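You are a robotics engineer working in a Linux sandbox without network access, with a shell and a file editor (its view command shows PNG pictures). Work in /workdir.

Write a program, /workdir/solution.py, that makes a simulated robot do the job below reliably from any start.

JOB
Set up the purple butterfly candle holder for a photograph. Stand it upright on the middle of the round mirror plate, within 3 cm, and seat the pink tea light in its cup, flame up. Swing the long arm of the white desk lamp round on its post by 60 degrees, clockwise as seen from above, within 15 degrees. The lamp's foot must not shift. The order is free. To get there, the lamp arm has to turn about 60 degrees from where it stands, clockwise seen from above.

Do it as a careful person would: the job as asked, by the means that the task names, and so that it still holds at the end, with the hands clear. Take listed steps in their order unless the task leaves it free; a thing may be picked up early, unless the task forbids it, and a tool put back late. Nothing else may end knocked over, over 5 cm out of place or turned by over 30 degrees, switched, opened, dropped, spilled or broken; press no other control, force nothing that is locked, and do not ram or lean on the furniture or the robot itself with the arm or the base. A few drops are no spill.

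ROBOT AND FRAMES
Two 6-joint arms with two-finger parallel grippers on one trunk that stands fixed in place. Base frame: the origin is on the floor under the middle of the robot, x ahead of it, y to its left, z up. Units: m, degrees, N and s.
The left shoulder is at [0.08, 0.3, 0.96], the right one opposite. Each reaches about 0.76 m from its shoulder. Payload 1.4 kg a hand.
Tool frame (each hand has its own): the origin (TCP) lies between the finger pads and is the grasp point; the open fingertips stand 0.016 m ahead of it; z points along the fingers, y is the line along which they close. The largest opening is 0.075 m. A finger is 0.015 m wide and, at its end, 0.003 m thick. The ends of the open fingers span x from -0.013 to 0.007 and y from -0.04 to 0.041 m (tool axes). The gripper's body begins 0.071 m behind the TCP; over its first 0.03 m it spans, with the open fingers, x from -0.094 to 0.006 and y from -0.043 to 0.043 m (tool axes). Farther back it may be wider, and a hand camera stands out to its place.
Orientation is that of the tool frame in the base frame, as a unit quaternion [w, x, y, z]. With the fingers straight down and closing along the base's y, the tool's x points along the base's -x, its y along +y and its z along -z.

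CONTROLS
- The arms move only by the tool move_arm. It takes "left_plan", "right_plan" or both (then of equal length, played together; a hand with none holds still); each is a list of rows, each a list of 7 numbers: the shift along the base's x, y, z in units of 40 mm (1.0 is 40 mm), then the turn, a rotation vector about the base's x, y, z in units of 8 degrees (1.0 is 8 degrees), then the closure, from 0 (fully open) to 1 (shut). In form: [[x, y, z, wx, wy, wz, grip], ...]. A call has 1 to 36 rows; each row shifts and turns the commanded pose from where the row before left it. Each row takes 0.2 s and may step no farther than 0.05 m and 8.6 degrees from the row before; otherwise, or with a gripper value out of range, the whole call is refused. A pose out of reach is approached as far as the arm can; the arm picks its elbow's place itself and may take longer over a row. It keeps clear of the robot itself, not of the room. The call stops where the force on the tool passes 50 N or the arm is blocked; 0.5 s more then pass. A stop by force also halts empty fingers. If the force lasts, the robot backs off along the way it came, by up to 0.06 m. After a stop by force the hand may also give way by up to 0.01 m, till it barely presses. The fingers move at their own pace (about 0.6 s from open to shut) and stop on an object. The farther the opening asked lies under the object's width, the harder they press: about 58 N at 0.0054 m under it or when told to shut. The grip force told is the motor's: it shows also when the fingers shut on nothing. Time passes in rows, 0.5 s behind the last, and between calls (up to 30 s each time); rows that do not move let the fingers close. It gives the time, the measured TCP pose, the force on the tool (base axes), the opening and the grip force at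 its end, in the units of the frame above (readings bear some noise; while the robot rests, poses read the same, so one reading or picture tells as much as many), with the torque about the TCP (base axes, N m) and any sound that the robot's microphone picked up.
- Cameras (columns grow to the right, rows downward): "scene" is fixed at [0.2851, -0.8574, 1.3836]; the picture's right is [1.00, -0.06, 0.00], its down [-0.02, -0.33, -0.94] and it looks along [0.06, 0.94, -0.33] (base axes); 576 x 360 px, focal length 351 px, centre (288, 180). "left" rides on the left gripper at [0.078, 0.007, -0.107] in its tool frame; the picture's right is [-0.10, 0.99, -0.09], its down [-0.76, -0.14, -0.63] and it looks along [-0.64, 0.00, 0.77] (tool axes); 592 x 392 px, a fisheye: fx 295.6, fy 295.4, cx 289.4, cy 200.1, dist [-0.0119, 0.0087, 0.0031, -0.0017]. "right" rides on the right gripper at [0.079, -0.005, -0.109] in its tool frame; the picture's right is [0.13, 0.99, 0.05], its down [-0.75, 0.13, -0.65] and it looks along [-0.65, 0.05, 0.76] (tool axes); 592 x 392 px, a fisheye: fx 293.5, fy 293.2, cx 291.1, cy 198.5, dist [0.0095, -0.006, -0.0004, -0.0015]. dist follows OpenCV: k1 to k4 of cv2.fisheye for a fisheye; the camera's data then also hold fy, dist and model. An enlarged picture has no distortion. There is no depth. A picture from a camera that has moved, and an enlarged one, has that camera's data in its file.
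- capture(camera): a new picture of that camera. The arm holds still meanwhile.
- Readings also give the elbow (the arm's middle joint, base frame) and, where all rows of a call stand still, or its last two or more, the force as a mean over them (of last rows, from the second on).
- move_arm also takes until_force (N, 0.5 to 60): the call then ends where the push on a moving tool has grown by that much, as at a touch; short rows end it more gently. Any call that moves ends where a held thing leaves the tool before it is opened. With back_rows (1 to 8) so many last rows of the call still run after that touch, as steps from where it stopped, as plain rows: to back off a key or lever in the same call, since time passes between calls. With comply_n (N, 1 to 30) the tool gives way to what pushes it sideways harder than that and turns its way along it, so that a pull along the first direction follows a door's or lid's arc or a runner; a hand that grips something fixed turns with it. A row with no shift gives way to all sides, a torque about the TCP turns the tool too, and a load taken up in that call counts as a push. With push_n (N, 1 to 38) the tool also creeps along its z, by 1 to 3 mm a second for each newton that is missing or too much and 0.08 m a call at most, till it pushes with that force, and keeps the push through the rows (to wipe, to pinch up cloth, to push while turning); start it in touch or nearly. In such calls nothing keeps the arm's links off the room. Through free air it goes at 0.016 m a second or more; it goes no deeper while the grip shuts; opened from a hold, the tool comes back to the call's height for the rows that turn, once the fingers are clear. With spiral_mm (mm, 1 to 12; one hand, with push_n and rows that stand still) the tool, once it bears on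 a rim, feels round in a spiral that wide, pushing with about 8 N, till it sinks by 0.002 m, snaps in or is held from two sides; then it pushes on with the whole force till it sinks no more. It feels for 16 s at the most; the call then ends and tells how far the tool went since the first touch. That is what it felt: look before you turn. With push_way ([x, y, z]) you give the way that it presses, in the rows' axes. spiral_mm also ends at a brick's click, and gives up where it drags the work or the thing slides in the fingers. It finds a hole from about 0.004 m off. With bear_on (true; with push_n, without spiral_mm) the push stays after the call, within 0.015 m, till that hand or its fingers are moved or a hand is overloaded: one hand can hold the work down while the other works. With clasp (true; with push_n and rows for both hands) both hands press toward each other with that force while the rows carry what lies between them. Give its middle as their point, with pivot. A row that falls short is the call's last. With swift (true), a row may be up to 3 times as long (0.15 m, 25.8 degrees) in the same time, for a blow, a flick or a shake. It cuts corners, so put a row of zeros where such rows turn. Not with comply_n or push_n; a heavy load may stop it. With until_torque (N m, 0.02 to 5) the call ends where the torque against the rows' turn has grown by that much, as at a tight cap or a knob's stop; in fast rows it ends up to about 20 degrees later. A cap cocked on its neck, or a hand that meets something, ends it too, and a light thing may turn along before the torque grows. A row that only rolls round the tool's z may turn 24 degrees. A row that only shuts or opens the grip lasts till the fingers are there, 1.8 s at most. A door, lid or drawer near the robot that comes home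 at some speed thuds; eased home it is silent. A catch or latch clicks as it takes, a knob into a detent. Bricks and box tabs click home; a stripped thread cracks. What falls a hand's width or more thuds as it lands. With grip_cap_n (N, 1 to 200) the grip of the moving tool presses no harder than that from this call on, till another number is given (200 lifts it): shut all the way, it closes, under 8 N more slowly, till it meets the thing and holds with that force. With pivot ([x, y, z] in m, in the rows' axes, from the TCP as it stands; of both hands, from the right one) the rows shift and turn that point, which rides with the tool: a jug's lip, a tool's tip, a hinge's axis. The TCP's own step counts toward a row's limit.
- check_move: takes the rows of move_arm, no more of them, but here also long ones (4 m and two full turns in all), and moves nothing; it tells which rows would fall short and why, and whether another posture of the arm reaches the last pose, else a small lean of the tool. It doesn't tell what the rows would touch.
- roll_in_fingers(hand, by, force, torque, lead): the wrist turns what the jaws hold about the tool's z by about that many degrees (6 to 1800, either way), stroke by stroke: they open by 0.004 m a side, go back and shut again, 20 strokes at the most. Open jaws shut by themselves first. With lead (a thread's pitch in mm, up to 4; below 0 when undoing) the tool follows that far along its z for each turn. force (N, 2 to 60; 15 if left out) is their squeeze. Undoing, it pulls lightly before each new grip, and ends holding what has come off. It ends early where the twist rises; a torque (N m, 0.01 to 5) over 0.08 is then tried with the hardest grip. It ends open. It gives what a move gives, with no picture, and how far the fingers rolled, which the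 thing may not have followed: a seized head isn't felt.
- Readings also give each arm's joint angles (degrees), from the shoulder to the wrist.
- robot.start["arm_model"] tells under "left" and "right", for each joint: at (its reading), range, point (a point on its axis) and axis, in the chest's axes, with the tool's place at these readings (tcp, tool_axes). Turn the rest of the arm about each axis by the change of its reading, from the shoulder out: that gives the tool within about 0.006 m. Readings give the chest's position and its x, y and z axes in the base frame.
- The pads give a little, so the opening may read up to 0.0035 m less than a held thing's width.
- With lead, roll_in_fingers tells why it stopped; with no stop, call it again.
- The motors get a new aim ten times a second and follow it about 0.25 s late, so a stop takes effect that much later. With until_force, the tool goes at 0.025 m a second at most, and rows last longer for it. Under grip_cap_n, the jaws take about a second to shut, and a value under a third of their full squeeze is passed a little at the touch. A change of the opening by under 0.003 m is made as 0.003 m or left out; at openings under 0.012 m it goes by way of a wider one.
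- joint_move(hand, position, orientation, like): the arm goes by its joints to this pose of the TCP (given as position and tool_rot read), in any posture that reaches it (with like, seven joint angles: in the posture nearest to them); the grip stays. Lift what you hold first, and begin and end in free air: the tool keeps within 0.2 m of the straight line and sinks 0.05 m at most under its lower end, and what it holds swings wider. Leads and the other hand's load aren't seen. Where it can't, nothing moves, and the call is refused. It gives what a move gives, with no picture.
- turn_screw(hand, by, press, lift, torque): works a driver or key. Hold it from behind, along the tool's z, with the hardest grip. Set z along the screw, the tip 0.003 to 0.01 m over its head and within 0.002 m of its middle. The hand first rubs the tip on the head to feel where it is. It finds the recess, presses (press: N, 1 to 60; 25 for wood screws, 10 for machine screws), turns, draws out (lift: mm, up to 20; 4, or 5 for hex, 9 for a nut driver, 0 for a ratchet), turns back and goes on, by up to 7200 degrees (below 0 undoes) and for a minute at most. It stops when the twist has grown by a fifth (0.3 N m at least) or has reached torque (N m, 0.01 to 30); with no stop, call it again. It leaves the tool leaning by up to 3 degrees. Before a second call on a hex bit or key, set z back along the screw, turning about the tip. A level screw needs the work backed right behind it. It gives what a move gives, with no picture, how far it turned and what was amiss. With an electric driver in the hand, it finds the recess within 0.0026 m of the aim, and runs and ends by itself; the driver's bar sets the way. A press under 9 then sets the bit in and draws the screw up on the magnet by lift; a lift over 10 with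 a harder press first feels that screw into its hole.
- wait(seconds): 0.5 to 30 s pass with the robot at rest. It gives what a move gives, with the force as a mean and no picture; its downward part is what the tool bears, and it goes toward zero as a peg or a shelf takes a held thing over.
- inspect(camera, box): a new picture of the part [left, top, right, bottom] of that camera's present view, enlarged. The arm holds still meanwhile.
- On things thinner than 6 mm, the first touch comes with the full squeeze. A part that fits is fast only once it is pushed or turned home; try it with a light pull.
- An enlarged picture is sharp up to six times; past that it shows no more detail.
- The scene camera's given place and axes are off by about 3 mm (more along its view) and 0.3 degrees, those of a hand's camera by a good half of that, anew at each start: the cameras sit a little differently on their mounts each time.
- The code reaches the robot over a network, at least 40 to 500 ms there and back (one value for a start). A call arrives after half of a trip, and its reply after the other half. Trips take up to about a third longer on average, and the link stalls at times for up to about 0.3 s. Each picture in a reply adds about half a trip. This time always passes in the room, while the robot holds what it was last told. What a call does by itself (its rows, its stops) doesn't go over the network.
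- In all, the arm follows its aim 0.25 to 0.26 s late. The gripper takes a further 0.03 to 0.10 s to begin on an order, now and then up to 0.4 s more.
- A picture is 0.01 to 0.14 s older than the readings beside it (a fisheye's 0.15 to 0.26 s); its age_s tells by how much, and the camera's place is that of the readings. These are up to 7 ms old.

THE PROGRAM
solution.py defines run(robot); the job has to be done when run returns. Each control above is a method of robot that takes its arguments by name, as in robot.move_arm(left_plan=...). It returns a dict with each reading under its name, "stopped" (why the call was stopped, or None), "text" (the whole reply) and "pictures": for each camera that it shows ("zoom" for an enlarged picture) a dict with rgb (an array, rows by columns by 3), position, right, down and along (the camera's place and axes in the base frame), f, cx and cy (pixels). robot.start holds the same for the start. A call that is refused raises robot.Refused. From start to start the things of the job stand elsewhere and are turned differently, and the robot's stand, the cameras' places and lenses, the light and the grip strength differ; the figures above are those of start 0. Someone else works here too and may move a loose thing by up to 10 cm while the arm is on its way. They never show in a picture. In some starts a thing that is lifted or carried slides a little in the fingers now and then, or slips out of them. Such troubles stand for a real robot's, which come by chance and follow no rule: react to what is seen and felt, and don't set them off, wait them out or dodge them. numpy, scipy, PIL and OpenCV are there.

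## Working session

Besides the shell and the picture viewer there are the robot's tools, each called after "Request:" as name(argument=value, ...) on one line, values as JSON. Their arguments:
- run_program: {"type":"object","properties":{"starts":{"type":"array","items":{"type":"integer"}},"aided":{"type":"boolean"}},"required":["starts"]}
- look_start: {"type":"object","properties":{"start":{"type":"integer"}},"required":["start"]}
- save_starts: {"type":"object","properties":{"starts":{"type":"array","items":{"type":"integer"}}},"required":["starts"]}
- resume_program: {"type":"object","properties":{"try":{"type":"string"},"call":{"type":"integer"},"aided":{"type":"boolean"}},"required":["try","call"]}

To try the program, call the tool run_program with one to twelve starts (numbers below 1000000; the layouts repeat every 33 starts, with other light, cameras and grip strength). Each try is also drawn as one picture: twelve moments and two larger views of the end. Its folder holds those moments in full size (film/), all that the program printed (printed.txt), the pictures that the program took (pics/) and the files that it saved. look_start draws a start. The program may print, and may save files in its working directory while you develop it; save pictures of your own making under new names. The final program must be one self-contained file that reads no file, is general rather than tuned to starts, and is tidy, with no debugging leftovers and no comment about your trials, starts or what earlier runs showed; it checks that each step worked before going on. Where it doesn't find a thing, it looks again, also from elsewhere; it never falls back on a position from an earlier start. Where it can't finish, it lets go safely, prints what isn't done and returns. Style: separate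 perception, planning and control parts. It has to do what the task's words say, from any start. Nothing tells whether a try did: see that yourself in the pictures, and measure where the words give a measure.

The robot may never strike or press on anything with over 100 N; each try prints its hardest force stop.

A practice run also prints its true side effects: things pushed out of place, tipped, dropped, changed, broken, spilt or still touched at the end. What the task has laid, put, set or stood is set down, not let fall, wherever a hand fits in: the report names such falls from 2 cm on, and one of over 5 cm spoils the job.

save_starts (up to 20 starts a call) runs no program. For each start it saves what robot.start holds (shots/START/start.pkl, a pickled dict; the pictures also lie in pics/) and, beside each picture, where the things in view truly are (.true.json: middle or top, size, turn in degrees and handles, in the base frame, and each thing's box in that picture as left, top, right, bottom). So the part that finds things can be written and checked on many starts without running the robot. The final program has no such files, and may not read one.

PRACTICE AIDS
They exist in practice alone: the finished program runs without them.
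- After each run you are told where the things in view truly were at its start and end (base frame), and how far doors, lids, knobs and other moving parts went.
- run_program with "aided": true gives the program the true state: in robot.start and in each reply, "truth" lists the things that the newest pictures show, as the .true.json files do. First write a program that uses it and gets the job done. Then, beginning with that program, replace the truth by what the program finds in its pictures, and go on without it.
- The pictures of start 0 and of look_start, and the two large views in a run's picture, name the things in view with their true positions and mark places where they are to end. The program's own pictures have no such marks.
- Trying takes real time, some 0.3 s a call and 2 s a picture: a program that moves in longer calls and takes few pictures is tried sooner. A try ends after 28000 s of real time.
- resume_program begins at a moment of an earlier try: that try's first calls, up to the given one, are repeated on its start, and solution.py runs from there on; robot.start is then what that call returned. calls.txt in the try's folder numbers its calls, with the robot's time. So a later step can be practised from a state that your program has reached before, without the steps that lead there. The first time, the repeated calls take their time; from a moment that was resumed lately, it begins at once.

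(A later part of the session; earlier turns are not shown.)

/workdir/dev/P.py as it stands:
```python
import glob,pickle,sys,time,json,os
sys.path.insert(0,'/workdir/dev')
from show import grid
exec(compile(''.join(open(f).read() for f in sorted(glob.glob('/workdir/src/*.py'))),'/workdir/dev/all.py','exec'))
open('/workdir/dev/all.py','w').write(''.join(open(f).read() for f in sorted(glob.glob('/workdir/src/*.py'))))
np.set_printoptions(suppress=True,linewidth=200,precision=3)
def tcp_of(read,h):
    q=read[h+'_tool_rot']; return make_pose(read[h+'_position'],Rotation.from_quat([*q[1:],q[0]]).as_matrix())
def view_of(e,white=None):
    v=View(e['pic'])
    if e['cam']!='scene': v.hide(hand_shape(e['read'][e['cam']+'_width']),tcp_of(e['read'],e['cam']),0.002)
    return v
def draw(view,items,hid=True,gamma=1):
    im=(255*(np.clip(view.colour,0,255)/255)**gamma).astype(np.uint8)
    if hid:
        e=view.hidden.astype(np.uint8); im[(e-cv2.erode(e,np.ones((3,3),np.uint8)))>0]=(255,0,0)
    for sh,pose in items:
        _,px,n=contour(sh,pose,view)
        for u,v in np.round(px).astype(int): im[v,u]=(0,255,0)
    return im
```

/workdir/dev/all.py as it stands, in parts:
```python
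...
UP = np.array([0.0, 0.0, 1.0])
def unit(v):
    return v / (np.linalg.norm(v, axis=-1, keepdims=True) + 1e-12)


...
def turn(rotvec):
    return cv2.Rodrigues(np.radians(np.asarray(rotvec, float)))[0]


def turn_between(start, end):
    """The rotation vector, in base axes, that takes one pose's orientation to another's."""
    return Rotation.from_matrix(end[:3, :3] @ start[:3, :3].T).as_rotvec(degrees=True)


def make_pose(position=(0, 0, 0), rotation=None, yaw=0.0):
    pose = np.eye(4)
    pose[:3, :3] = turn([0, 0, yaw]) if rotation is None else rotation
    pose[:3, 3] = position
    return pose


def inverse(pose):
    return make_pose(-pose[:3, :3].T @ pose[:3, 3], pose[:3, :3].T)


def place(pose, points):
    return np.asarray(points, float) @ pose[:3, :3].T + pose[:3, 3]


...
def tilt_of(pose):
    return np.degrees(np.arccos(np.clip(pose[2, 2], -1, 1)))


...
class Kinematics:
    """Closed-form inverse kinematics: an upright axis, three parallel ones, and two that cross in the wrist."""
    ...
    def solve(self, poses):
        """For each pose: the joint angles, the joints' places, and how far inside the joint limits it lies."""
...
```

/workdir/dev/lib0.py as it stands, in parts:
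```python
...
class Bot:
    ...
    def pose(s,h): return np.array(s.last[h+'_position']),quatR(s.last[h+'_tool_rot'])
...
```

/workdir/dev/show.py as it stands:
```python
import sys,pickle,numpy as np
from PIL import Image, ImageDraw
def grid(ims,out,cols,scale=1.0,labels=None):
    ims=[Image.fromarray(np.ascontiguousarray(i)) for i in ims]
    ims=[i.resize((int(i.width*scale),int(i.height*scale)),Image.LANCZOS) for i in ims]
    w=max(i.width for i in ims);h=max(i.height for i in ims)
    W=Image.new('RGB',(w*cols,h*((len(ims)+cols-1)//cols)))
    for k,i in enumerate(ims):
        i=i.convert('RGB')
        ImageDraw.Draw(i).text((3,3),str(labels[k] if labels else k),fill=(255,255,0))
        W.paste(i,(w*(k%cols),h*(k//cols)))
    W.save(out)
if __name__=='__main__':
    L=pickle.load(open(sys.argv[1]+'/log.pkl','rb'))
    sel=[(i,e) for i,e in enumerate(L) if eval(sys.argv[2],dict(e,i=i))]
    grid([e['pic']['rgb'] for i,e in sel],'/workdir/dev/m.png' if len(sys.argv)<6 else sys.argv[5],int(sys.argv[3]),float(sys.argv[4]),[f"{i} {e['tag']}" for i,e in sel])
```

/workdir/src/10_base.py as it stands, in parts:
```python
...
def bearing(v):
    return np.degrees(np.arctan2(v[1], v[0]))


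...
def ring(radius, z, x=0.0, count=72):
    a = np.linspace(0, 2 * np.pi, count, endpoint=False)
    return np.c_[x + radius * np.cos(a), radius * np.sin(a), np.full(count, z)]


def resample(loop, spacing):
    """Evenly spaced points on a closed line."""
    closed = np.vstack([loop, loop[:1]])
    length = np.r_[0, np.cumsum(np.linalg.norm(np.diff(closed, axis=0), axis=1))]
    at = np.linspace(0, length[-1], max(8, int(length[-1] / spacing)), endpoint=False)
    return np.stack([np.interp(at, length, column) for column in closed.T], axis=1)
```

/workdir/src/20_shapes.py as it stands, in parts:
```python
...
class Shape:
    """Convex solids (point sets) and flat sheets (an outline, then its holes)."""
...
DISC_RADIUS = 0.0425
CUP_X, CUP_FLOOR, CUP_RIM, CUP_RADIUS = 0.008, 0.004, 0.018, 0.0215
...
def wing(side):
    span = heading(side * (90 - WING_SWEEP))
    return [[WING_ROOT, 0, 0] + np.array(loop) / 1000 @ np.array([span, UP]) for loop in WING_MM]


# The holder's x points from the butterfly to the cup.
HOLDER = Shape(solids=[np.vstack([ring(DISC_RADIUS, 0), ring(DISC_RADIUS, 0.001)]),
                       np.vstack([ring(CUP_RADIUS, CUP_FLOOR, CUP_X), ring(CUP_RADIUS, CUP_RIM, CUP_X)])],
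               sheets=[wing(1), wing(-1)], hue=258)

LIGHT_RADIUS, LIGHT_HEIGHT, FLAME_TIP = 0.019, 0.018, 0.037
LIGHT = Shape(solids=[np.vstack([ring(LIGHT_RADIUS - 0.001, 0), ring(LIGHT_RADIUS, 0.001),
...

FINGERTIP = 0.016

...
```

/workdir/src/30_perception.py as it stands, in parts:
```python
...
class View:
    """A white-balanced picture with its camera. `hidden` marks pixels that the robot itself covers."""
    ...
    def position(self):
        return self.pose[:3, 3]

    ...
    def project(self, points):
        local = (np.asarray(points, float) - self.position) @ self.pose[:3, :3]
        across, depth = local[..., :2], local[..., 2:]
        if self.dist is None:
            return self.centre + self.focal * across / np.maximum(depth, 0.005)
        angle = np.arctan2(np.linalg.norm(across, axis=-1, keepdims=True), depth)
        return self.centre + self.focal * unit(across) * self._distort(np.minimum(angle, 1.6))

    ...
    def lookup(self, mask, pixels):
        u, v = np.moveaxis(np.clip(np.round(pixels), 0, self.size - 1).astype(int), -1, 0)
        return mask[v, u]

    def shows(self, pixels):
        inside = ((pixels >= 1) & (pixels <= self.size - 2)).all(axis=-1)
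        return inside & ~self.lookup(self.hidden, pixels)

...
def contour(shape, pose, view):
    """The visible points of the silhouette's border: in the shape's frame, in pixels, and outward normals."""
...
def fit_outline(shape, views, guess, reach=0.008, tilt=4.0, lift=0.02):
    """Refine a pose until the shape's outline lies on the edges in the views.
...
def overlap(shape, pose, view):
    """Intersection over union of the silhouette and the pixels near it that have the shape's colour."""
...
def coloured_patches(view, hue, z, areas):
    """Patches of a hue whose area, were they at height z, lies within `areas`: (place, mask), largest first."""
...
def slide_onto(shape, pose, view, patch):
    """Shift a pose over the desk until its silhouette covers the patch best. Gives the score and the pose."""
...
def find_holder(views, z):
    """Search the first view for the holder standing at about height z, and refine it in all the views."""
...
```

View /workdir/dev/m.png

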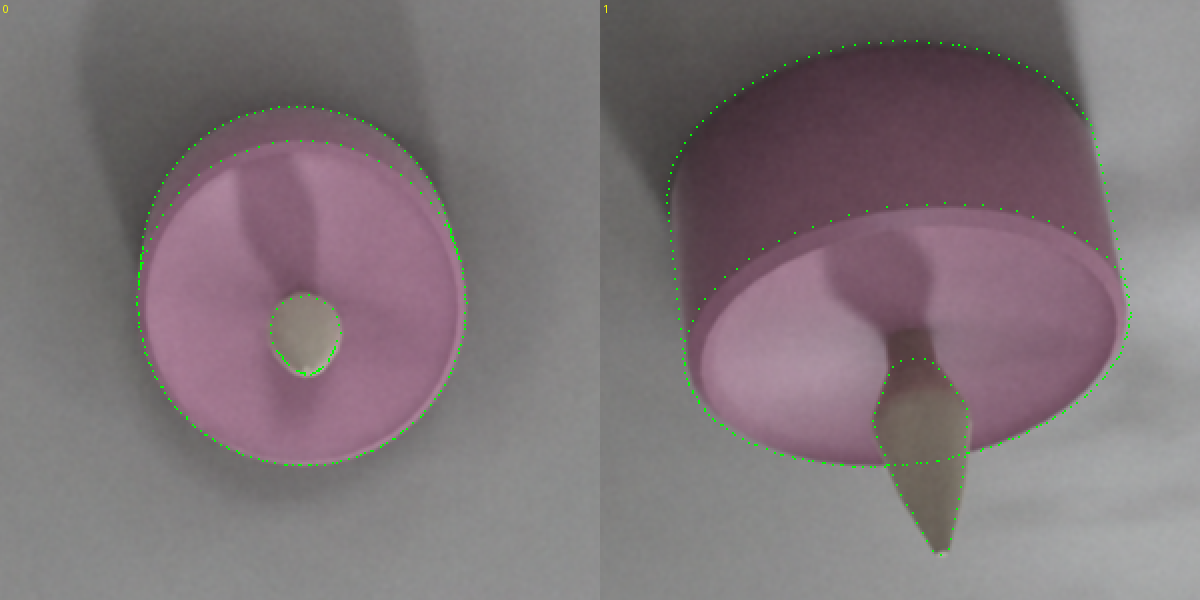

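```bash
cd /workdir/dev && cat t2.py; cat > t6.py <<'E'
from P import *
def twists(kin,pose):
    ang,(sh,el,kn,wr),_=[a[0] for a in kin.solve([pose])]
    side=unit(np.cross(UP,wr-kin.base)); hinge=unit(np.cross(side,wr-kn))
    return np.array([kin.base,sh,el,kn,wr,wr]),np.array([UP,side,side,side,hinge,pose[:3,2]]),ang
def corr(kin,pose,d):
    pts,ax,_=twists(kin,pose)
    for p,a,x in list(zip(pts,ax,d))[::-1]:
        R=turn(a*x); pose=make_pose(p-R@p,R)@pose
    return pose
for run in ('006_start24','006_start57','004_start34'):
  L=pickle.load(open(f'/workdir/runs/{run}/log.pkl','rb')); s=int(run.split('start')[1])
  st=pickle.load(open(f'/workdir/shots/{s%33}/start.pkl','rb'))
  H=pickle.load(open('layouts.pkl','rb'))[s%33]['plain butterfly candle holder']; true=make_pose([*H['centre'][:2],H['foot_top_z'][0]],yaw=H['yaw']+90)
  for h in('left','right'):
    kin=Kinematics(st['arm_model'][h],make_pose(st['chest position'])); obs=[]
    for e in L:
        if e['cam']!=h: continue
        v=view_of(e); f=find_holder([v],.76)
        if f and f.support>.8:
            tcp=tcp_of(e['read'],h); obs.append((tcp,true@inverse(f.pose)@tcp,inverse(tcp)@f.pose))
    if len(obs)<4: continue
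    def res(d):
        o=[d/10]
        for tcp,_,rel in obs:
            P=corr(kin,tcp,d)@rel; o+=[(P-true)[:3,3]/.002,turn_between(true,P)/.5]
        return np.concatenate(o)
    r=least_squares(res,np.zeros(6),loss='soft_l1'); print(run,h,len(obs),r.x.round(2),np.median(abs(r.fun[6:].reshape(-1,6)),0)*[2,2,2,.5,.5,.5])
    for tcp,t,_ in obs[::3]: print('   ',tcp[:3,3],twists(kin,tcp)[2].round(0),((t-tcp)[:3,3]*1000).round(1),turn_between(tcp,t).round(1))
E
python t6.py
```

```text
from P import *
from lib0 import Kin
for run in sys.argv[1:]:
  L=pickle.load(open(f'/workdir/runs/{run}/log.pkl','rb'))
  H=L[0]['H']; true=make_pose([*H['centre'][:2],H['foot_top_z'][0]],yaw=H['yaw']+90)
  for h in('right','left'):
    K=Kin(L[0]['model'][h],np.array([0,0,.96])); D=[]
    for e in L:
        if e['cam']!=h: continue
        f=find_holder([view_of(e)],.76); tcp=tcp_of(e['read'],h)
        if f is None or f.support<.7: print('miss',f and (f.support,f.length)); continue
        tt=true@inverse(f.pose)@tcp; q=np.array(e['read'][h+'_joint angles'])[REAL_JOINTS]
        x,R,P,A=K.fk(q,True); 
        # error twist at the holder (that is where it is measured well)
        C=true@inverse(f.pose); o=place(f.pose,[0,0,.03])
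        J=np.vstack([np.cross(A,o-P).T*np.pi/180*1000,A.T])
        err=np.r_[(place(C,o)-o)*1000,turn_between(tcp,tt)]
        com=[P[0],(P[1]+P[2])/2,(P[2]+P[3])/2,P[4],P[5],x+R@[-.044,0,-.09]]; m=[0,1.5,1,.45,.4,.6]
        tau=np.array([sum(A[j]@np.cross(com[k]-P[j],[0,0,-9.8*m[k]]) for k in range(j,6)) for j in range(6)])
        kk=Kinematics(L[0]['model'][h],make_pose([0,0,.96])); lag=kk.solve([e['aim']])[0][0]-kk.solve([tcp])[0][0]
        D.append((J,err,q,tau,lag,e['tag'],(tt-tcp)[:3,3]*1000))
    E=np.array([d[1] for d in D]); print(run,h,len(D),'raw rms',np.sqrt((E**2).mean(0)).round(1),'tcp err mean',np.mean([d[6] for d in D],0).round(1),'sd',np.std([d[6] for d in D],0).round(1))
    for name,F in (('off',lambda d:d[0]),('off+sag',lambda d:np.c_[d[0],(d[0]*d[3])[:,1:5]]),('off+base',lambda d:np.c_[d[0],np.eye(6)[:,:5]]),('off+sag+base',lambda d:np.c_[d[0],(d[0]*d[3])[:,1:5],np.eye(6)[:,:3]]),('off+sag+base+lash',lambda d:np.c_[d[0],(d[0]*d[3])[:,1:5],np.eye(6)[:,:3],d[0]*np.tanh(d[4]*5)])):
        w=np.tile([1,1,1,2,2,2],len(D)); A=np.vstack([F(d) for d in D]); x=np.linalg.lstsq(A*w[:,None],E.ravel()*w,rcond=None)[0]; r=(A@x-E.ravel()).reshape(-1,6)
        print('  ',name,'rms',np.sqrt((r**2).mean(0)).round(2),x.round(2))
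    print('   fine',np.std([d[1] for d in D if d[5]=='fine'],0).round(2))
006_start24 left 30 [-0.48  0.91 -1.3   1.77 -2.9   1.17] [1.056 1.509 0.882 0.312 0.219 0.158]
    [0.294 0.125 0.984] [ 34.   5.  97.  78.  70. -86.] [6.1 7.3 2.9] [ 3.3 -0.5 -1.5]
    [ 0.258 -0.068  0.948] [59. 37. 62. 79. 97. 57.] [ 4.7  3.8 -1.7] [ 3.1 -1.9 -1.4]
    [ 0.21  -0.132  0.945] [ 75.  32.  72.  63. 115.  75.] [ 6.6  5.4 -1. ] [ 2.5 -1.9 -1. ]
    [0.385 0.179 0.926] [ 11.  -4. 128.  23.  58. -53.] [ 2.9  2.2 -3.8] [ 2.8  0.7 -0.6]
    [0.235 0.13  0.93 ] [ 43. -13. 127.  48.  92.  18.] [3.1 6.9 0.5] [ 3.2 -1.2 -0.7]
    [0.234 0.132 0.93 ] [ 42. -13. 127.  48.  92.  18.] [2.9 7.  0.8] [ 3.2 -1.2 -0.8]
    [ 0.257 -0.004  0.941] [ 58.  20.  89.  62.  83. -31.] [6.2 6.8 0.7] [ 2.9 -1.7 -1.6]
    [0.354 0.117 0.98 ] [ 29.  17.  84.  73.  72. -52.] [3.9 3.1 3.5] [ 3.6 -0.5 -1.8]
    [ 0.236 -0.03   0.959] [57. 30. 72. 78. 90. 44.] [ 5.9  3.9 -0.5] [ 3.2 -2.  -1.1]
    [ 0.387 -0.033  0.929] [ 48.  42.  57.  69.  86. -49.] [0.7 0.7 1.4] [ 3.6 -1.6 -1.5]
006_start24 right 14 [-0.22  0.48 -0.35 -0.54  0.52  1.59] [1.918 0.957 0.44  0.51  0.295 0.983]
    [0.221 0.008 0.982] [59. 13. 89. 69. 95. 54.] [-2.3  3.  -2. ] [ 0.6 -0.9 -2.5]
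    [ 0.204 -0.241  0.942] [ 12. -57. 148.  53.  72. -32.] [-4.7 -2.4  0.7] [ 1.1 -1.  -3. ]
    [ 0.247 -0.364  0.966] [ -41.  -23.  129.   73.   50. -103.] [ 34.4  -7.  -13. ] [1.8 1.  3.9]
    [ 0.352 -0.106  0.95 ] [ 37.  15.  93.  62.  87. -43.] [ 3.3  5.2 -0.5] [-0.8 -0.2 -0.7]
    [ 0.349 -0.109  0.952] [ 37.  14.  94.  62.  86. -43.] [2.2 3.4 0. ] [-0.7 -0.5 -1.1]
006_start57 left 26 [-0.5   0.79 -1.26  1.84 -2.95  1.01] [0.802 1.404 0.696 0.344 0.183 0.305]
    [0.279 0.041 0.95 ] [ 55.  13.  96.  70.  86. -99.] [5.  5.7 2.5] [ 3.2 -2.2 -1.6]
    [ 0.255 -0.024  0.93 ] [ 58.  26.  83.  65.  79. -36.] [ 3.9  7.1 -0.5] [ 3.  -2.3 -1.3]
    [0.386 0.179 0.926] [ 10.  -4. 128.  23.  58. -53.] [ 2.   3.3 -4.7] [ 2.6  0.7 -0.3]
    [0.235 0.13  0.93 ] [ 43. -12. 127.  48.  92.  18.] [2.4 7.7 1.2] [ 3.1 -1.2 -0.5]
    [0.235 0.132 0.93 ] [ 42. -13. 127.  48.  92.  17.] [2.3 7.4 0.9] [ 3.1 -1.1 -0.4]
    [ 0.258 -0.004  0.94 ] [ 57.  21.  88.  62.  83. -31.] [6.1 7.8 0.9] [ 2.8 -1.8 -1.8]
    [0.355 0.116 0.981] [ 29.  17.  83.  74.  71. -52.] [3.8 4.7 3.9] [ 3.5 -0.6 -1.7]
    [ 0.235 -0.031  0.96 ] [57. 29. 72. 78. 90. 45.] [5.3 3.3 0.3] [ 3.1 -1.9 -1. ]
    [ 0.249 -0.152  0.938] [ 66.  55.  32.  85. 100.  63.] [ 2.4  3.  -1.2] [ 2.8 -2.2 -1.4]
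006_start57 right 16 [ 0.02  0.61 -1.12  0.22  0.58  1.77] [1.073 0.728 0.441 0.356 0.682 0.695]
    [0.222 0.01  0.983] [59. 14. 88. 69. 96. 54.] [-0.5  3.   1. ] [ 0.7 -1.  -2.5]
    [ 0.202 -0.132  0.955] [ 70.  -4. 118.  75. 102. -77.] [-2.7 10.8  5.9] [-0.   0.4 -7.4]
    [ 0.243 -0.301  0.946] [ -30.  -21.  134.   76.   45. -118.] [-8.3 -6.9  0.8] [-0.2  0.3 -2.3]
    [ 0.344 -0.271  0.938] [  5. -18. 133.  36.  76. -58.] [-19.8  -8.9   4.9] [-0.   1.9 -8.7]
    [ 0.35  -0.105  0.952] [ 37.  15.  94.  62.  87. -43.] [1.4 2.5 1.7] [-0.5 -0.3 -1.7]
    [ 0.348 -0.109  0.939] [ 37.  15.  96.  59.  86. -43.] [1.1 4.2 1.6] [-0.7 -0.4 -1.2]
004_start34 right 17 [ 2.08 -1.8   1.85 -2.82  2.1  -3.16] [1.08  1.998 0.667 0.162 0.177 0.187]
    [ 0.33  -0.097  0.934] [33. 24. 87. 70. 90. 33.] [-1.1  6.2  0.5] [-0.1 -3.4  5.1]
    [ 0.349 -0.115  0.917] [33. 26. 87. 67. 90. -6.] [-0.4  6.4  1.3] [-0.4 -3.6  4.7]
    [ 0.391 -0.124  0.91 ] [ 35.  25.  90.  66.  90. -85.] [1.2 8.3 4.5] [-0.  -3.6  5.4]
    [ 0.403 -0.111  0.911] [  35.   24.   92.   65.   90. -115.] [-0.1 10.   5.2] [-0.1 -3.9  5.4]
    [ 0.242 -0.096  0.913] [ 56.  -9. 129.  42. 114.  51.] [-1.6  8.2  7.7] [-0.9 -2.4  4.1]
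    [ 0.368 -0.063  0.913] [ 32.  23.  92.  65.  90. 111.] [-1.   9.3  2.8] [-0.6 -3.4  4.7]
```

```bash
cd /workdir && python - <<'E'
s=open('src/20_shapes.py').read()
a=s.index("LIGHT_RADIUS, LIGHT_HEIGHT"); b=s.index("FINGERTIP = 0.016")
s=s[:a]+'''LIGHT_RADIUS, LIGHT_HEIGHT, FLAME_TIP = 0.019, 0.017, 0.0374
FLAME = np.vstack([ring(radius, z, count=16)
                   for radius, z in ((0.002, 0.0195), (0.0042, 0.0243), (0.0028, 0.031), (0.0006, FLAME_TIP))])


def light_shape(hidden_below):
    body = [ring(LIGHT_RADIUS - 0.0005, hidden_below), cylinder(LIGHT_RADIUS, hidden_below + 0.0005, LIGHT_HEIGHT)]
    return Shape([np.vstack(body)], hue=335, spacing=0.001,
                 details=[Shape([ring(LIGHT_RADIUS, LIGHT_HEIGHT)]), Shape([FLAME], spacing=0.001)])


LIGHT = light_shape(0.0)
SEATED_LIGHT = light_shape(CUP_RIM - CUP_FLOOR)

MIRROR_RADIUS, MIRROR_HEIGHT = 0.0635, 0.003
MIRROR = Shape([cylinder(MIRROR_RADIUS, 0, MIRROR_HEIGHT)], spacing=0.003)

# The lamp's x points along its arm. The head is a slab, rolled about the arm.
FOOT_RADIUS, FOOT_HEIGHT, POST_RADIUS, ARM_HEIGHT = 0.0795, 0.015, 0.008, 0.412
HEAD_START, HEAD_END, HEAD_HALF_WIDTH = 0.174, 0.348, 0.025
HEAD = np.vstack([box((HEAD_START, HEAD_END), (-y, y), (-z, z))
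                  for y, z in ((HEAD_HALF_WIDTH, 0.005), (HEAD_HALF_WIDTH - 0.002, 0.007))]) @ turn([-24, 0, 0]).T
ROD = cylinder(0.006, 0, HEAD_START)[:, ::-1]
LAMP_ARM = Shape([ROD + ARM_HEIGHT * UP, HEAD + ARM_HEIGHT * UP], spacing=0.006)
LAMP = Shape([np.vstack([cylinder(FOOT_RADIUS, 0, FOOT_HEIGHT - 0.004), ring(FOOT_RADIUS - 0.004, FOOT_HEIGHT)]),
              cylinder(POST_RADIUS, FOOT_HEIGHT, ARM_HEIGHT + 0.01), *LAMP_ARM.solids], spacing=0.006)

'''+s[b:]
s=s.replace('''HOLDER = Shape(solids=[np.vstack([ring(DISC_RADIUS, 0), ring(DISC_RADIUS, 0.001)]),
                       np.vstack([ring(CUP_RADIUS, CUP_FLOOR, CUP_X), ring(CUP_RADIUS, CUP_RIM, CUP_X)])],
               sheets=[wing(1), wing(-1)], hue=258)''','''HOLDER = Shape([cylinder(DISC_RADIUS, 0, 0.001), cylinder(CUP_RADIUS, CUP_FLOOR, CUP_RIM, CUP_X)],
               sheets=[wing(1), wing(-1)], hue=258)''')
open('src/20_shapes.py','w').write(s)
s=open('src/10_base.py').read()
s=s.replace('''def resample(''','''def cylinder(radius, bottom, top, x=0.0):
    return np.vstack([ring(radius, bottom, x), ring(radius, top, x)])


def box(x, y, z):
    return np.array(list(itertools.product(x, y, z)), float)


def resample(''')
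open('src/10_base.py','w').write(s)
E
cat > src/35_search.py <<'E'
def find_light(views, z):
    """Search the first view for the tea light standing at about height z."""
    fits = []
    for spot, patch in coloured_patches(views[0], LIGHT.hue, z + LIGHT_HEIGHT, (0.0004, 0.004))[:3]:
        _, guess = slide_onto(LIGHT, make_pose([*spot[:2], z]), views[0], patch)
        fit = fit_outline(LIGHT, views, guess, reach=0.004)
        if fit.support > 0.6 and overlap(LIGHT, fit.pose, views[0]) > 0.6:
            fits.append(fit)
    return max(fits, key=lambda fit: fit.support, default=None)


class EdgeField:
    """Tells how clearly a view shows an edge at a place and in a direction, give or take `blur` pixels."""

    def __init__(self, view, blur):
        self.view = view
        across, down = np.gradient(view.colour, axis=(1, 0))
        uu, uv, vv = (cv2.GaussianBlur((a * b).sum(axis=2), (0, 0), blur)
                      for a, b in ((across, across), (across, down), (down, down)))
        self.field = ~view.hidden * (vv - uu - 2j * uv) / (uu + vv + 3 * np.median(uu + vv) + 1)
        self.field[[0, -1]] = self.field[:, [0, -1]] = 0

    def along(self, pixels, directions):
        directions = directions[..., 0] + 1j * directions[..., 1]
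        return (self.view.lookup(self.field, pixels) * directions.conj() / (directions + 1e-12)).real

    def score_lines(self, places, points, tangents):
        """The mean edge score of line elements that are shifted to each of the places."""
        pixels = self.view.project(places[:, None] + points)
        return self.along(pixels, self.view.project(places[:, None] + points + 0.001 * tangents) - pixels).mean(axis=1)

    def score_ring(self, places, radius, z):
        points = ring(radius, z, count=36)
        return self.score_lines(places, points, np.cross(UP, points) / radius)

    def score_shape(self, shape, pose):
        _, pixels, normals = contour(shape, pose, self.view)
        return self.along(pixels, normals[:, ::-1] * [1, -1]).sum()


def desk_grid(xs, ys, z, spacing):
    return np.stack(np.meshgrid(np.arange(*xs, spacing), np.arange(*ys, spacing), z), axis=-1).reshape(-1, 3)


def best_places(places, scores, count, apart):
    for _ in range(count):
        best = places[np.argmax(scores)]
        scores = np.where(np.linalg.norm(places - best, axis=1) < apart, -np.inf, scores)
        yield best


def find_mirror(views, z):
    """Search the first view for the mirror's round rim on the desk at height z."""
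    view = views[0]
    places = desk_grid((0.1, 0.7), (-0.6, 0.6), z, 0.004)
    places = places[view.shows(view.project(places)) | (np.linalg.norm((places - view.position)[:, :2], axis=1) < 0.3)]
    field = EdgeField(view, np.clip(0.002 * view.focal[0] / (view.position[2] - z), 1, 4))
    scores = field.score_ring(places, MIRROR_RADIUS, MIRROR_HEIGHT)
    fits = [fit_outline(MIRROR, views, make_pose(spot), reach=0.005, tilt=1, lift=0.005)
            for spot in best_places(places, scores, 3, 0.02)]
    for fit in fits: fit.score = EdgeField(view,1).score_shape(MIRROR, fit.pose)*MIRROR.spacing
    return sorted(fits, key=lambda fit: -fit.score)


def find_lamp(view, z):
    """Search a view for the lamp's foot and post on the desk at height z, then for the bearing of its arm."""
    field = EdgeField(view, 1.0)
    places = desk_grid((0.3, 1.2), (-0.9, 0.9), z, 0.006)
    heights = np.linspace(0.03, ARM_HEIGHT, 16)[:, None] * UP
    beside = POST_RADIUS * unit(np.cross(UP, places - view.position))
    post = sum(field.score_lines(places + side * beside, heights, UP) for side in (1, -1)) / 2
    likely = post >= np.percentile(post, 90)
    scores = post[likely] + field.score_ring(places[likely], FOOT_RADIUS, FOOT_HEIGHT / 2)
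    fits = []
    for spot in best_places(places[likely], scores, 3, 0.02):
        poses = [make_pose(spot, yaw=yaw) for yaw in range(0, 360, 3)]
        guess = max(poses, key=lambda pose: field.score_shape(LAMP_ARM, pose))
        fits.append(fit_outline(LAMP, [view], guess, reach=0.008, tilt=0.3, lift=0.005))
    for fit in fits: fit.score = field.score_shape(LAMP, fit.pose)*LAMP.spacing
    return sorted(fits, key=lambda fit: -fit.score)


E
cd dev && cat > t7.py <<'E'
from P import *
LY=pickle.load(open('layouts.pkl','rb'))
rng=np.random.default_rng(0)
for s in list(range(37))+[66,99,1000,1001,1002,1003,123456,123457,777777,999998,5005,40404]:
    st=pickle.load(open(f'/workdir/shots/{s}/start.pkl','rb')); v=View(st['pictures']['scene'])
    l=LY[s%33]['lamp arm']; p=np.array(l['pivot']); true=make_pose(p-[0,0,.412],yaw=bearing(np.array(l['handles'][0])-p)-1.3)
    t=time.time(); dz=rng.normal()*.006; fs=find_lamp(v,true[2,3]+dz)
    print(s,'%.1f %4.0f'%(time.time()-t,dz*1000),*['| %.2f %.2f %4.0f %4.0f'%(f.score,f.support,1000*np.linalg.norm((f.pose-true)[:3,3]),turn_between(true,f.pose)[2]) for f in fs])
E
python t7.py
```

```text
0 0.5    1 | 1.68 0.86   52    1 | 1.66 0.89   26    0 | 1.48 0.76   86    0
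1 0.5   -1 | 1.57 0.97   10   -0 | 1.50 0.92   39   -1 | 1.50 0.92   37   -2
2 0.5    4 | 1.28 0.84   12   11 | 1.03 0.54  259  -74 | 1.01 0.54  262  -60
3 0.5    1 | 1.49 0.88    9   -1 | 1.44 0.86   25    1 | 1.44 0.86   25    0
4 0.4   -3 | 1.67 0.83   50    1 | 1.66 0.82   21    0 | 1.57 0.80   32    1
5 0.4    2 | 1.43 0.86    9    1 | 1.36 0.76   25    3 | 1.23 0.73   12    1
6 0.4    8 | 1.68 0.93    8   -3 | 1.67 0.94    8   -3 | 1.65 0.89   19   -8
7 0.4    6 | 1.44 0.92    4   -1 | 1.43 0.92    4   -1 | 1.31 0.83   29   -3
8 0.4   -4 | 1.70 0.98    7    0 | 1.68 0.88   43   -2 | 1.68 0.88   43   -2
9 0.5   -8 | 1.56 0.88   43   -0 | 1.56 0.89   43   -0 | 1.48 0.91   14   -1
10 0.4   -4 | 1.73 0.95   15   -1 | 1.70 0.82   56   10 | 1.68 0.88   24   13
11 0.4    0 | 1.55 0.88    6    1 | 1.53 0.83   26    3 | 1.51 0.87    6    2
12 0.4  -14 | 1.44 0.85   56   16 | 1.41 0.81   31   26 | 1.36 0.80   50   -0
13 0.4   -1 | 1.56 0.91    6   -1 | 1.56 0.92    6   -1 | 1.54 0.82   29   -2
14 0.5   -7 | 1.59 0.92   26    0 | 1.55 0.92   27   -0 | 1.54 0.84   29    1
15 0.5   -4 | 1.60 0.93    7   -1 | 1.51 0.84   35   -2 | 1.36 0.82   42    3
16 0.5   -3 | 1.74 0.98   12   -0 | 1.71 0.91   38   -2 | 1.70 0.91   38   -2
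17 0.5   -2 | 1.55 0.88   25    0 | 1.55 0.90    2    1 | 1.55 0.90    2    1
18 0.5    2 | 1.47 0.77   49   -8 | 1.47 0.78   49   -8 | 1.43 0.84   10   -2
19 0.5    6 | 1.57 0.89    7   -0 | 1.55 0.85   33   -4 | 1.54 0.89    5   -6
20 0.5   -1 | 1.62 0.94    7    0 | 1.61 0.88   32   -1 | 1.46 0.84   45    1
21 0.5    8 | 1.71 0.94   11   -1 | 1.71 0.94   11   -1 | 1.67 0.88   40   -9
22 0.5   -4 | 1.62 0.95   12    1 | 1.58 0.87   35   -0 | 1.30 0.73   10   10
23 0.5    2 | 1.56 0.89   11    1 | 1.56 0.89   11    1 | 1.53 0.79   17   -4
24 0.5    5 | 1.71 0.87   20   -4 | 1.70 0.91    9   -0 | 1.70 0.87   20   -4
25 0.5    1 | 1.58 0.83    5    1 | 1.37 0.71   21    1 | 1.35 0.72   52    3
26 0.5   -4 | 1.50 0.86   33    1 | 1.50 0.86   33    1 | 1.46 0.91    4    1
27 0.5   -6 | 1.41 0.84   34    0 | 1.41 0.84   34    0 | 1.33 0.88    9    0
28 0.5   -3 | 1.68 0.91    8    0 | 1.68 0.91    8    0 | 1.67 0.83   24   -1
29 0.5    1 | 1.30 0.90    8    1 | 1.20 0.81   15    2 | 1.10 0.73   32    4
30 0.5   -6 | 1.67 0.90    8   -2 | 1.67 0.89    8   -2 | 1.62 0.85   25   -7
31 0.5   -1 | 1.62 0.90   30    0 | 1.56 0.84   28    3 | 1.54 0.89    4    1
32 0.6   -1 | 1.75 0.94    2    0 | 1.75 0.94    2    1 | 1.71 0.87   24   -3
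33 0.6    3 | 1.51 0.93    3    0 | 1.48 0.82   25   -2 | 1.35 0.81   45    2
34 0.6    1 | 1.44 0.92   10    1 | 1.29 0.84   17    1 | 1.29 0.82   38    2
35 0.6    2 | 1.33 0.89   12    0 | 1.33 0.88   12    0 | 1.26 0.82   18  -17
36 0.6   -4 | 1.62 0.83   18    1 | 1.60 0.89   13    0 | 1.26 0.72   32   -2
66 0.5   -1 | 1.45 0.83   39    0 | 1.45 0.80    8    1 | 1.45 0.80    8    1
99 0.5    5 | 1.55 0.85   28    1 | 1.55 0.85   28    1 | 1.53 0.91    5    0
1000 0.5    9 | 1.35 0.89   10    4 | 1.25 0.80   38    1 | 1.09 0.75   13    9
1001 0.6   -8 | 1.59 0.86    4    1 | 1.58 0.75   22    2 | 1.33 0.74   23    0
1002 0.5    9 | 1.62 0.90    6   -3 | 1.56 0.85   20   -5 | 1.41 0.82   42   -5
1003 0.5    8 | 1.40 0.84   18   15 | 1.37 0.82   37  -30 | 1.36 0.89   18   -3
123456 0.5    5 | 1.61 0.88    2    1 | 1.56 0.83   26    1 | 1.37 0.77   26   -1
123457 0.5    2 | 1.49 0.94    2    1 | 1.43 0.88   18   -0 | 0.97 0.61  263  -53
777777 0.5   -2 | 1.55 0.90   10    1 | 1.53 0.86   28   -1 | 1.39 0.82   25    4
999998 0.5    9 | 1.43 0.82   12    1 | 1.38 0.85   33    1 | 1.30 0.70   23    1
5005 0.5   12 | 1.58 0.91    9   -0 | 1.57 0.91    9   -0 | 1.34 0.79   14  -14
40404 0.5   11 | 1.67 0.92   10   -3 | 1.63 0.90   19   -8 | 1.26 0.66   54   -5
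```

```bash
cd /workdir/dev && cat >> P.py <<'E'
LY=pickle.load(open('/workdir/dev/layouts.pkl','rb'))
def truths(T):
    H=T['plain butterfly candle holder']; z=H['foot_top_z'][0]; l=T['lamp arm']; p=np.array(l['pivot'])
    return dict(holder=make_pose([*H['centre'][:2],z],yaw=H['yaw']+90),light=make_pose([*T['pink battery tea light']['centre'][:2],z]),
      mirror=make_pose([*T['mirror candle plate'].get('centre',T['mirror candle plate'].get('top'))[:2],z]),lamp=make_pose(p-[0,0,.412],yaw=bearing(np.array(l['handles'][0])-p)-1.3)),z
E
cat > t8.py <<'E'
from P import *
for s in (1,2,3,4,8,11,13,18):
    L=pickle.load(open(f'/workdir/runs/007_start{s}/log.pkl','rb')); T,z=truths(LY[s])
    for e in L:
        if e['tag'][0]!='s': continue
        v=view_of(e); t=time.time(); f=find_light([v],z); t1=time.time(); ms=find_mirror([v],z)
        print(s,e['tag'],e['cam'][0],'L',int(v.shows(v.project(T['light'][:3,3]+[0,0,.01]))),'%.2f %3.0f %3.0f'%(f.support,1000*np.linalg.norm((f.pose-T['light'])[:3,3]),tilt_of(f.pose)) if f else ' '*12,'%.1f %.1f'%(t1-t,time.time()-t1),'M %.1f'%v.shows(v.project(place(T['mirror'],ring(.0635,0)))).mean(),
          *['| %.2f %.2f %.2f %4.0f'%(f.score,f.support,f.length,1000*np.linalg.norm((f.pose-T['mirror'])[:3,3])) for f in ms])
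E
python t8.py
```

```text
1 s0 l L 1 0.96  20   4 0.1 0.7 M 1.0 | 0.25 0.37 0.15   16 | 0.16 0.55 0.22  103 | 0.15 0.58 0.23  680
1 s0 r L 1 0.95  27   2 0.1 0.6 M 1.0 | 0.36 0.63 0.26   11 | 0.15 0.46 0.19   27 | 0.13 0.63 0.25  254
1 s0 s L 1 0.98  16   2 0.1 0.3 M 1.0 | 0.28 0.99 0.40    9 | 0.28 0.99 0.40   10 | 0.21 0.66 0.26  324
1 s1 l L 1 0.92  13   4 0.1 0.5 M 1.0 | 0.25 0.64 0.26   28 | 0.20 0.60 0.24  380 | 0.20 0.82 0.33  715
1 s1 r L 1 0.95  42   2 0.1 0.7 M 1.0 | 0.34 0.89 0.36   27 | 0.14 0.62 0.25  132 | 0.09 0.24 0.10   41
2 s0 l L 0 0.94  15   2 0.1 0.6 M 1.0 | 0.37 1.00 0.40    9 | 0.11 0.43 0.17  402 | 0.05 0.68 0.27  597
2 s0 r L 1 0.91  25   3 0.1 0.5 M 1.0 | 0.30 0.96 0.38    6 | 0.22 0.66 0.27  350 | 0.16 0.51 0.21  335
2 s0 s L 1 0.90  27   3 0.1 0.3 M 1.0 | 0.31 0.99 0.40   16 | 0.30 0.98 0.39   16 | 0.19 0.59 0.24  299
2 s1 l L 1 0.93  15   4 0.1 0.6 M 1.0 | 0.36 0.99 0.40    9 | 0.17 0.49 0.20  195 | 0.16 0.57 0.23  216
2 s1 r L 1 0.94  22   5 0.1 0.5 M 1.0 | 0.30 0.91 0.37    6 | 0.12 0.54 0.22  245 | 0.10 0.43 0.16  406
3 s0 l L 1 0.87  18   3 0.1 0.5 M 1.0 | 0.39 0.91 0.37   12 | 0.16 0.40 0.16  287 | 0.14 0.46 0.19  414
3 s0 r L 1 0.65  72   4 0.1 0.6 M 1.0 | 0.28 0.95 0.38   54 | 0.19 0.77 0.31  304 | 0.19 0.70 0.28  322
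3 s0 s L 1 0.98  27   3 0.1 0.4 M 1.0 | 0.25 0.96 0.39    5 | 0.25 0.93 0.37    3 | 0.18 0.86 0.35   45
3 s1 l L 0 0.93  11   3 0.1 0.5 M 0.8 | 0.36 0.67 0.25    6 | 0.20 0.66 0.26  249 | 0.15 0.53 0.21  404
3 s1 r L 0              0.0 0.5 M 0.6 | 0.22 0.80 0.32  311 | 0.20 0.64 0.26  323 | 0.10 0.45 0.18  324
4 s0 l L 1 0.97  22   3 0.1 0.5 M 0.8 | 0.26 0.46 0.17   31 | 0.20 0.50 0.20  324 | 0.17 0.53 0.21  274
4 s0 r L 1 0.98  36   4 0.1 0.7 M 0.8 | 0.28 1.00 0.29   19 | 0.17 0.59 0.24  207 | 0.14 0.50 0.19  218
4 s0 s L 1 0.98  17   0 0.1 0.3 M 1.0 | 0.33 0.96 0.39    4 | 0.33 0.96 0.38    5 | 0.12 0.56 0.23   35
4 s1 l L 1 0.97  21   4 0.2 0.5 M 1.0 | 0.39 0.66 0.27   22 | 0.25 0.65 0.26  420 | 0.24 0.84 0.34  433
4 s1 r L 1 0.93  32   6 0.1 0.5 M 1.0 | 0.37 0.66 0.27   22 | 0.18 0.89 0.36  643 | 0.16 0.37 0.15   36
8 s0 l L 1 0.96  11   3 0.1 0.6 M 1.0 | 0.38 0.97 0.39   12 | 0.21 0.66 0.26  768 | 0.13 0.29 0.12  274
8 s0 r L 1 0.93   9   4 0.1 0.6 M 1.0 | 0.38 1.00 0.40    3 | 0.14 0.76 0.31  634 | 0.14 0.35 0.14  593
8 s0 s L 1 0.99  16   2 0.1 0.4 M 1.0 | 0.23 0.66 0.27  353 | 0.22 0.57 0.23  385 | 0.20 0.63 0.25  164
8 s1 l L 0              0.0 0.5 M 0.7 | 0.24 0.89 0.25   17 | 0.20 0.63 0.25  474 | 0.16 0.67 0.27  235
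8 s1 r L 1              0.0 0.6 M 1.0 | 0.35 0.95 0.38    2 | 0.20 0.51 0.21  214 | 0.15 0.55 0.22  658
11 s0 l L 1 0.88   7   3 0.2 0.5 M 1.0 | 0.36 0.84 0.34   13 | 0.21 0.43 0.17  269 | 0.18 0.48 0.19  542
11 s0 r L 1 0.93  19   3 0.1 0.6 M 1.0 | 0.32 0.86 0.35   14 | 0.21 0.66 0.26  363 | 0.16 0.61 0.19  280
11 s0 s L 1 0.98   6   4 0.1 0.4 M 1.0 | 0.33 0.96 0.39    1 | 0.28 0.93 0.38    8 | 0.27 0.95 0.38    9
11 s1 l L 0              0.1 0.7 M 0.6 | 0.24 0.63 0.25  364 | 0.23 1.00 0.24   14 | 0.20 0.74 0.30  590
11 s1 r L 0              0.0 0.7 M 0.6 | 0.17 0.81 0.20    4 | 0.14 0.64 0.22  270 | 0.12 0.59 0.24  577
13 s0 l L 1 0.94  26   5 0.1 0.5 M 1.0 | 0.38 0.84 0.34   32 | 0.17 0.82 0.33  437 | 0.16 0.49 0.20  428
13 s0 r L 1 0.91  35   3 0.1 0.5 M 1.0 | 0.24 0.93 0.38   20 | 0.17 0.55 0.15  397 | 0.17 0.54 0.22  478
13 s0 s L 1 0.93   6   4 0.1 0.4 M 1.0 | 0.27 0.94 0.38    9 | 0.20 0.77 0.31  326 | 0.16 0.76 0.31  324
13 s1 l L 1 0.85  20   2 0.1 0.5 M 1.0 | 0.36 0.96 0.38   23 | 0.19 0.72 0.29  419 | 0.14 0.64 0.26  419
13 s1 r L 0 0.93  43   1 0.1 0.6 M 1.0 | 0.34 0.83 0.33   22 | 0.18 0.42 0.17  238 | 0.15 0.49 0.18  250
18 s0 l L 1 0.95   9   2 0.1 0.6 M 0.7 | 0.26 0.97 0.29    4 | 0.17 0.58 0.23  346 | 0.13 0.63 0.26  237
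18 s0 r L 1 0.94  30   4 0.1 0.6 M 0.8 | 0.33 1.00 0.34    9 | 0.26 0.56 0.23  244 | 0.19 0.52 0.21  225
18 s0 s L 1 1.00  27   2 0.1 0.4 M 1.0 | 0.35 0.97 0.39   20 | 0.35 0.97 0.39   21 | 0.35 0.96 0.39   22
18 s1 l L 1 0.95   7   4 0.2 0.5 M 1.0 | 0.39 1.00 0.40   16 | 0.16 0.64 0.26  250 | 0.12 0.40 0.16   38
18 s1 r L 1 0.95  36   4 0.1 0.5 M 1.0 | 0.38 1.00 0.40   14 | 0.19 0.49 0.20  297 | 0.16 0.46 0.18  298
```

```bash
cd /workdir/dev && cat > t9.py <<'E'
from P import *
ims=[];lab=[]
for s in (1,2,3,4,8,11,13,18):
    L=pickle.load(open(f'/workdir/runs/007_start{s}/log.pkl','rb')); T,z=truths(LY[s])
    for e in L:
        if e['tag'][0]!='s' or e['cam']=='scene': continue
        v=view_of(e); c=v.project(T['mirror'][:3,3]).astype(int)+200
        im=np.pad(draw(v,[]),((200,200),(200,200),(0,0)))[c[1]-75:c[1]+75,c[0]-75:c[0]+75]; ims.append(im); lab.append(f"{s} {e['tag']} {e['cam']}")
grid(ims,'m.png',8,1.4,lab)
E
python t9.py
```

```text
(no output)
```

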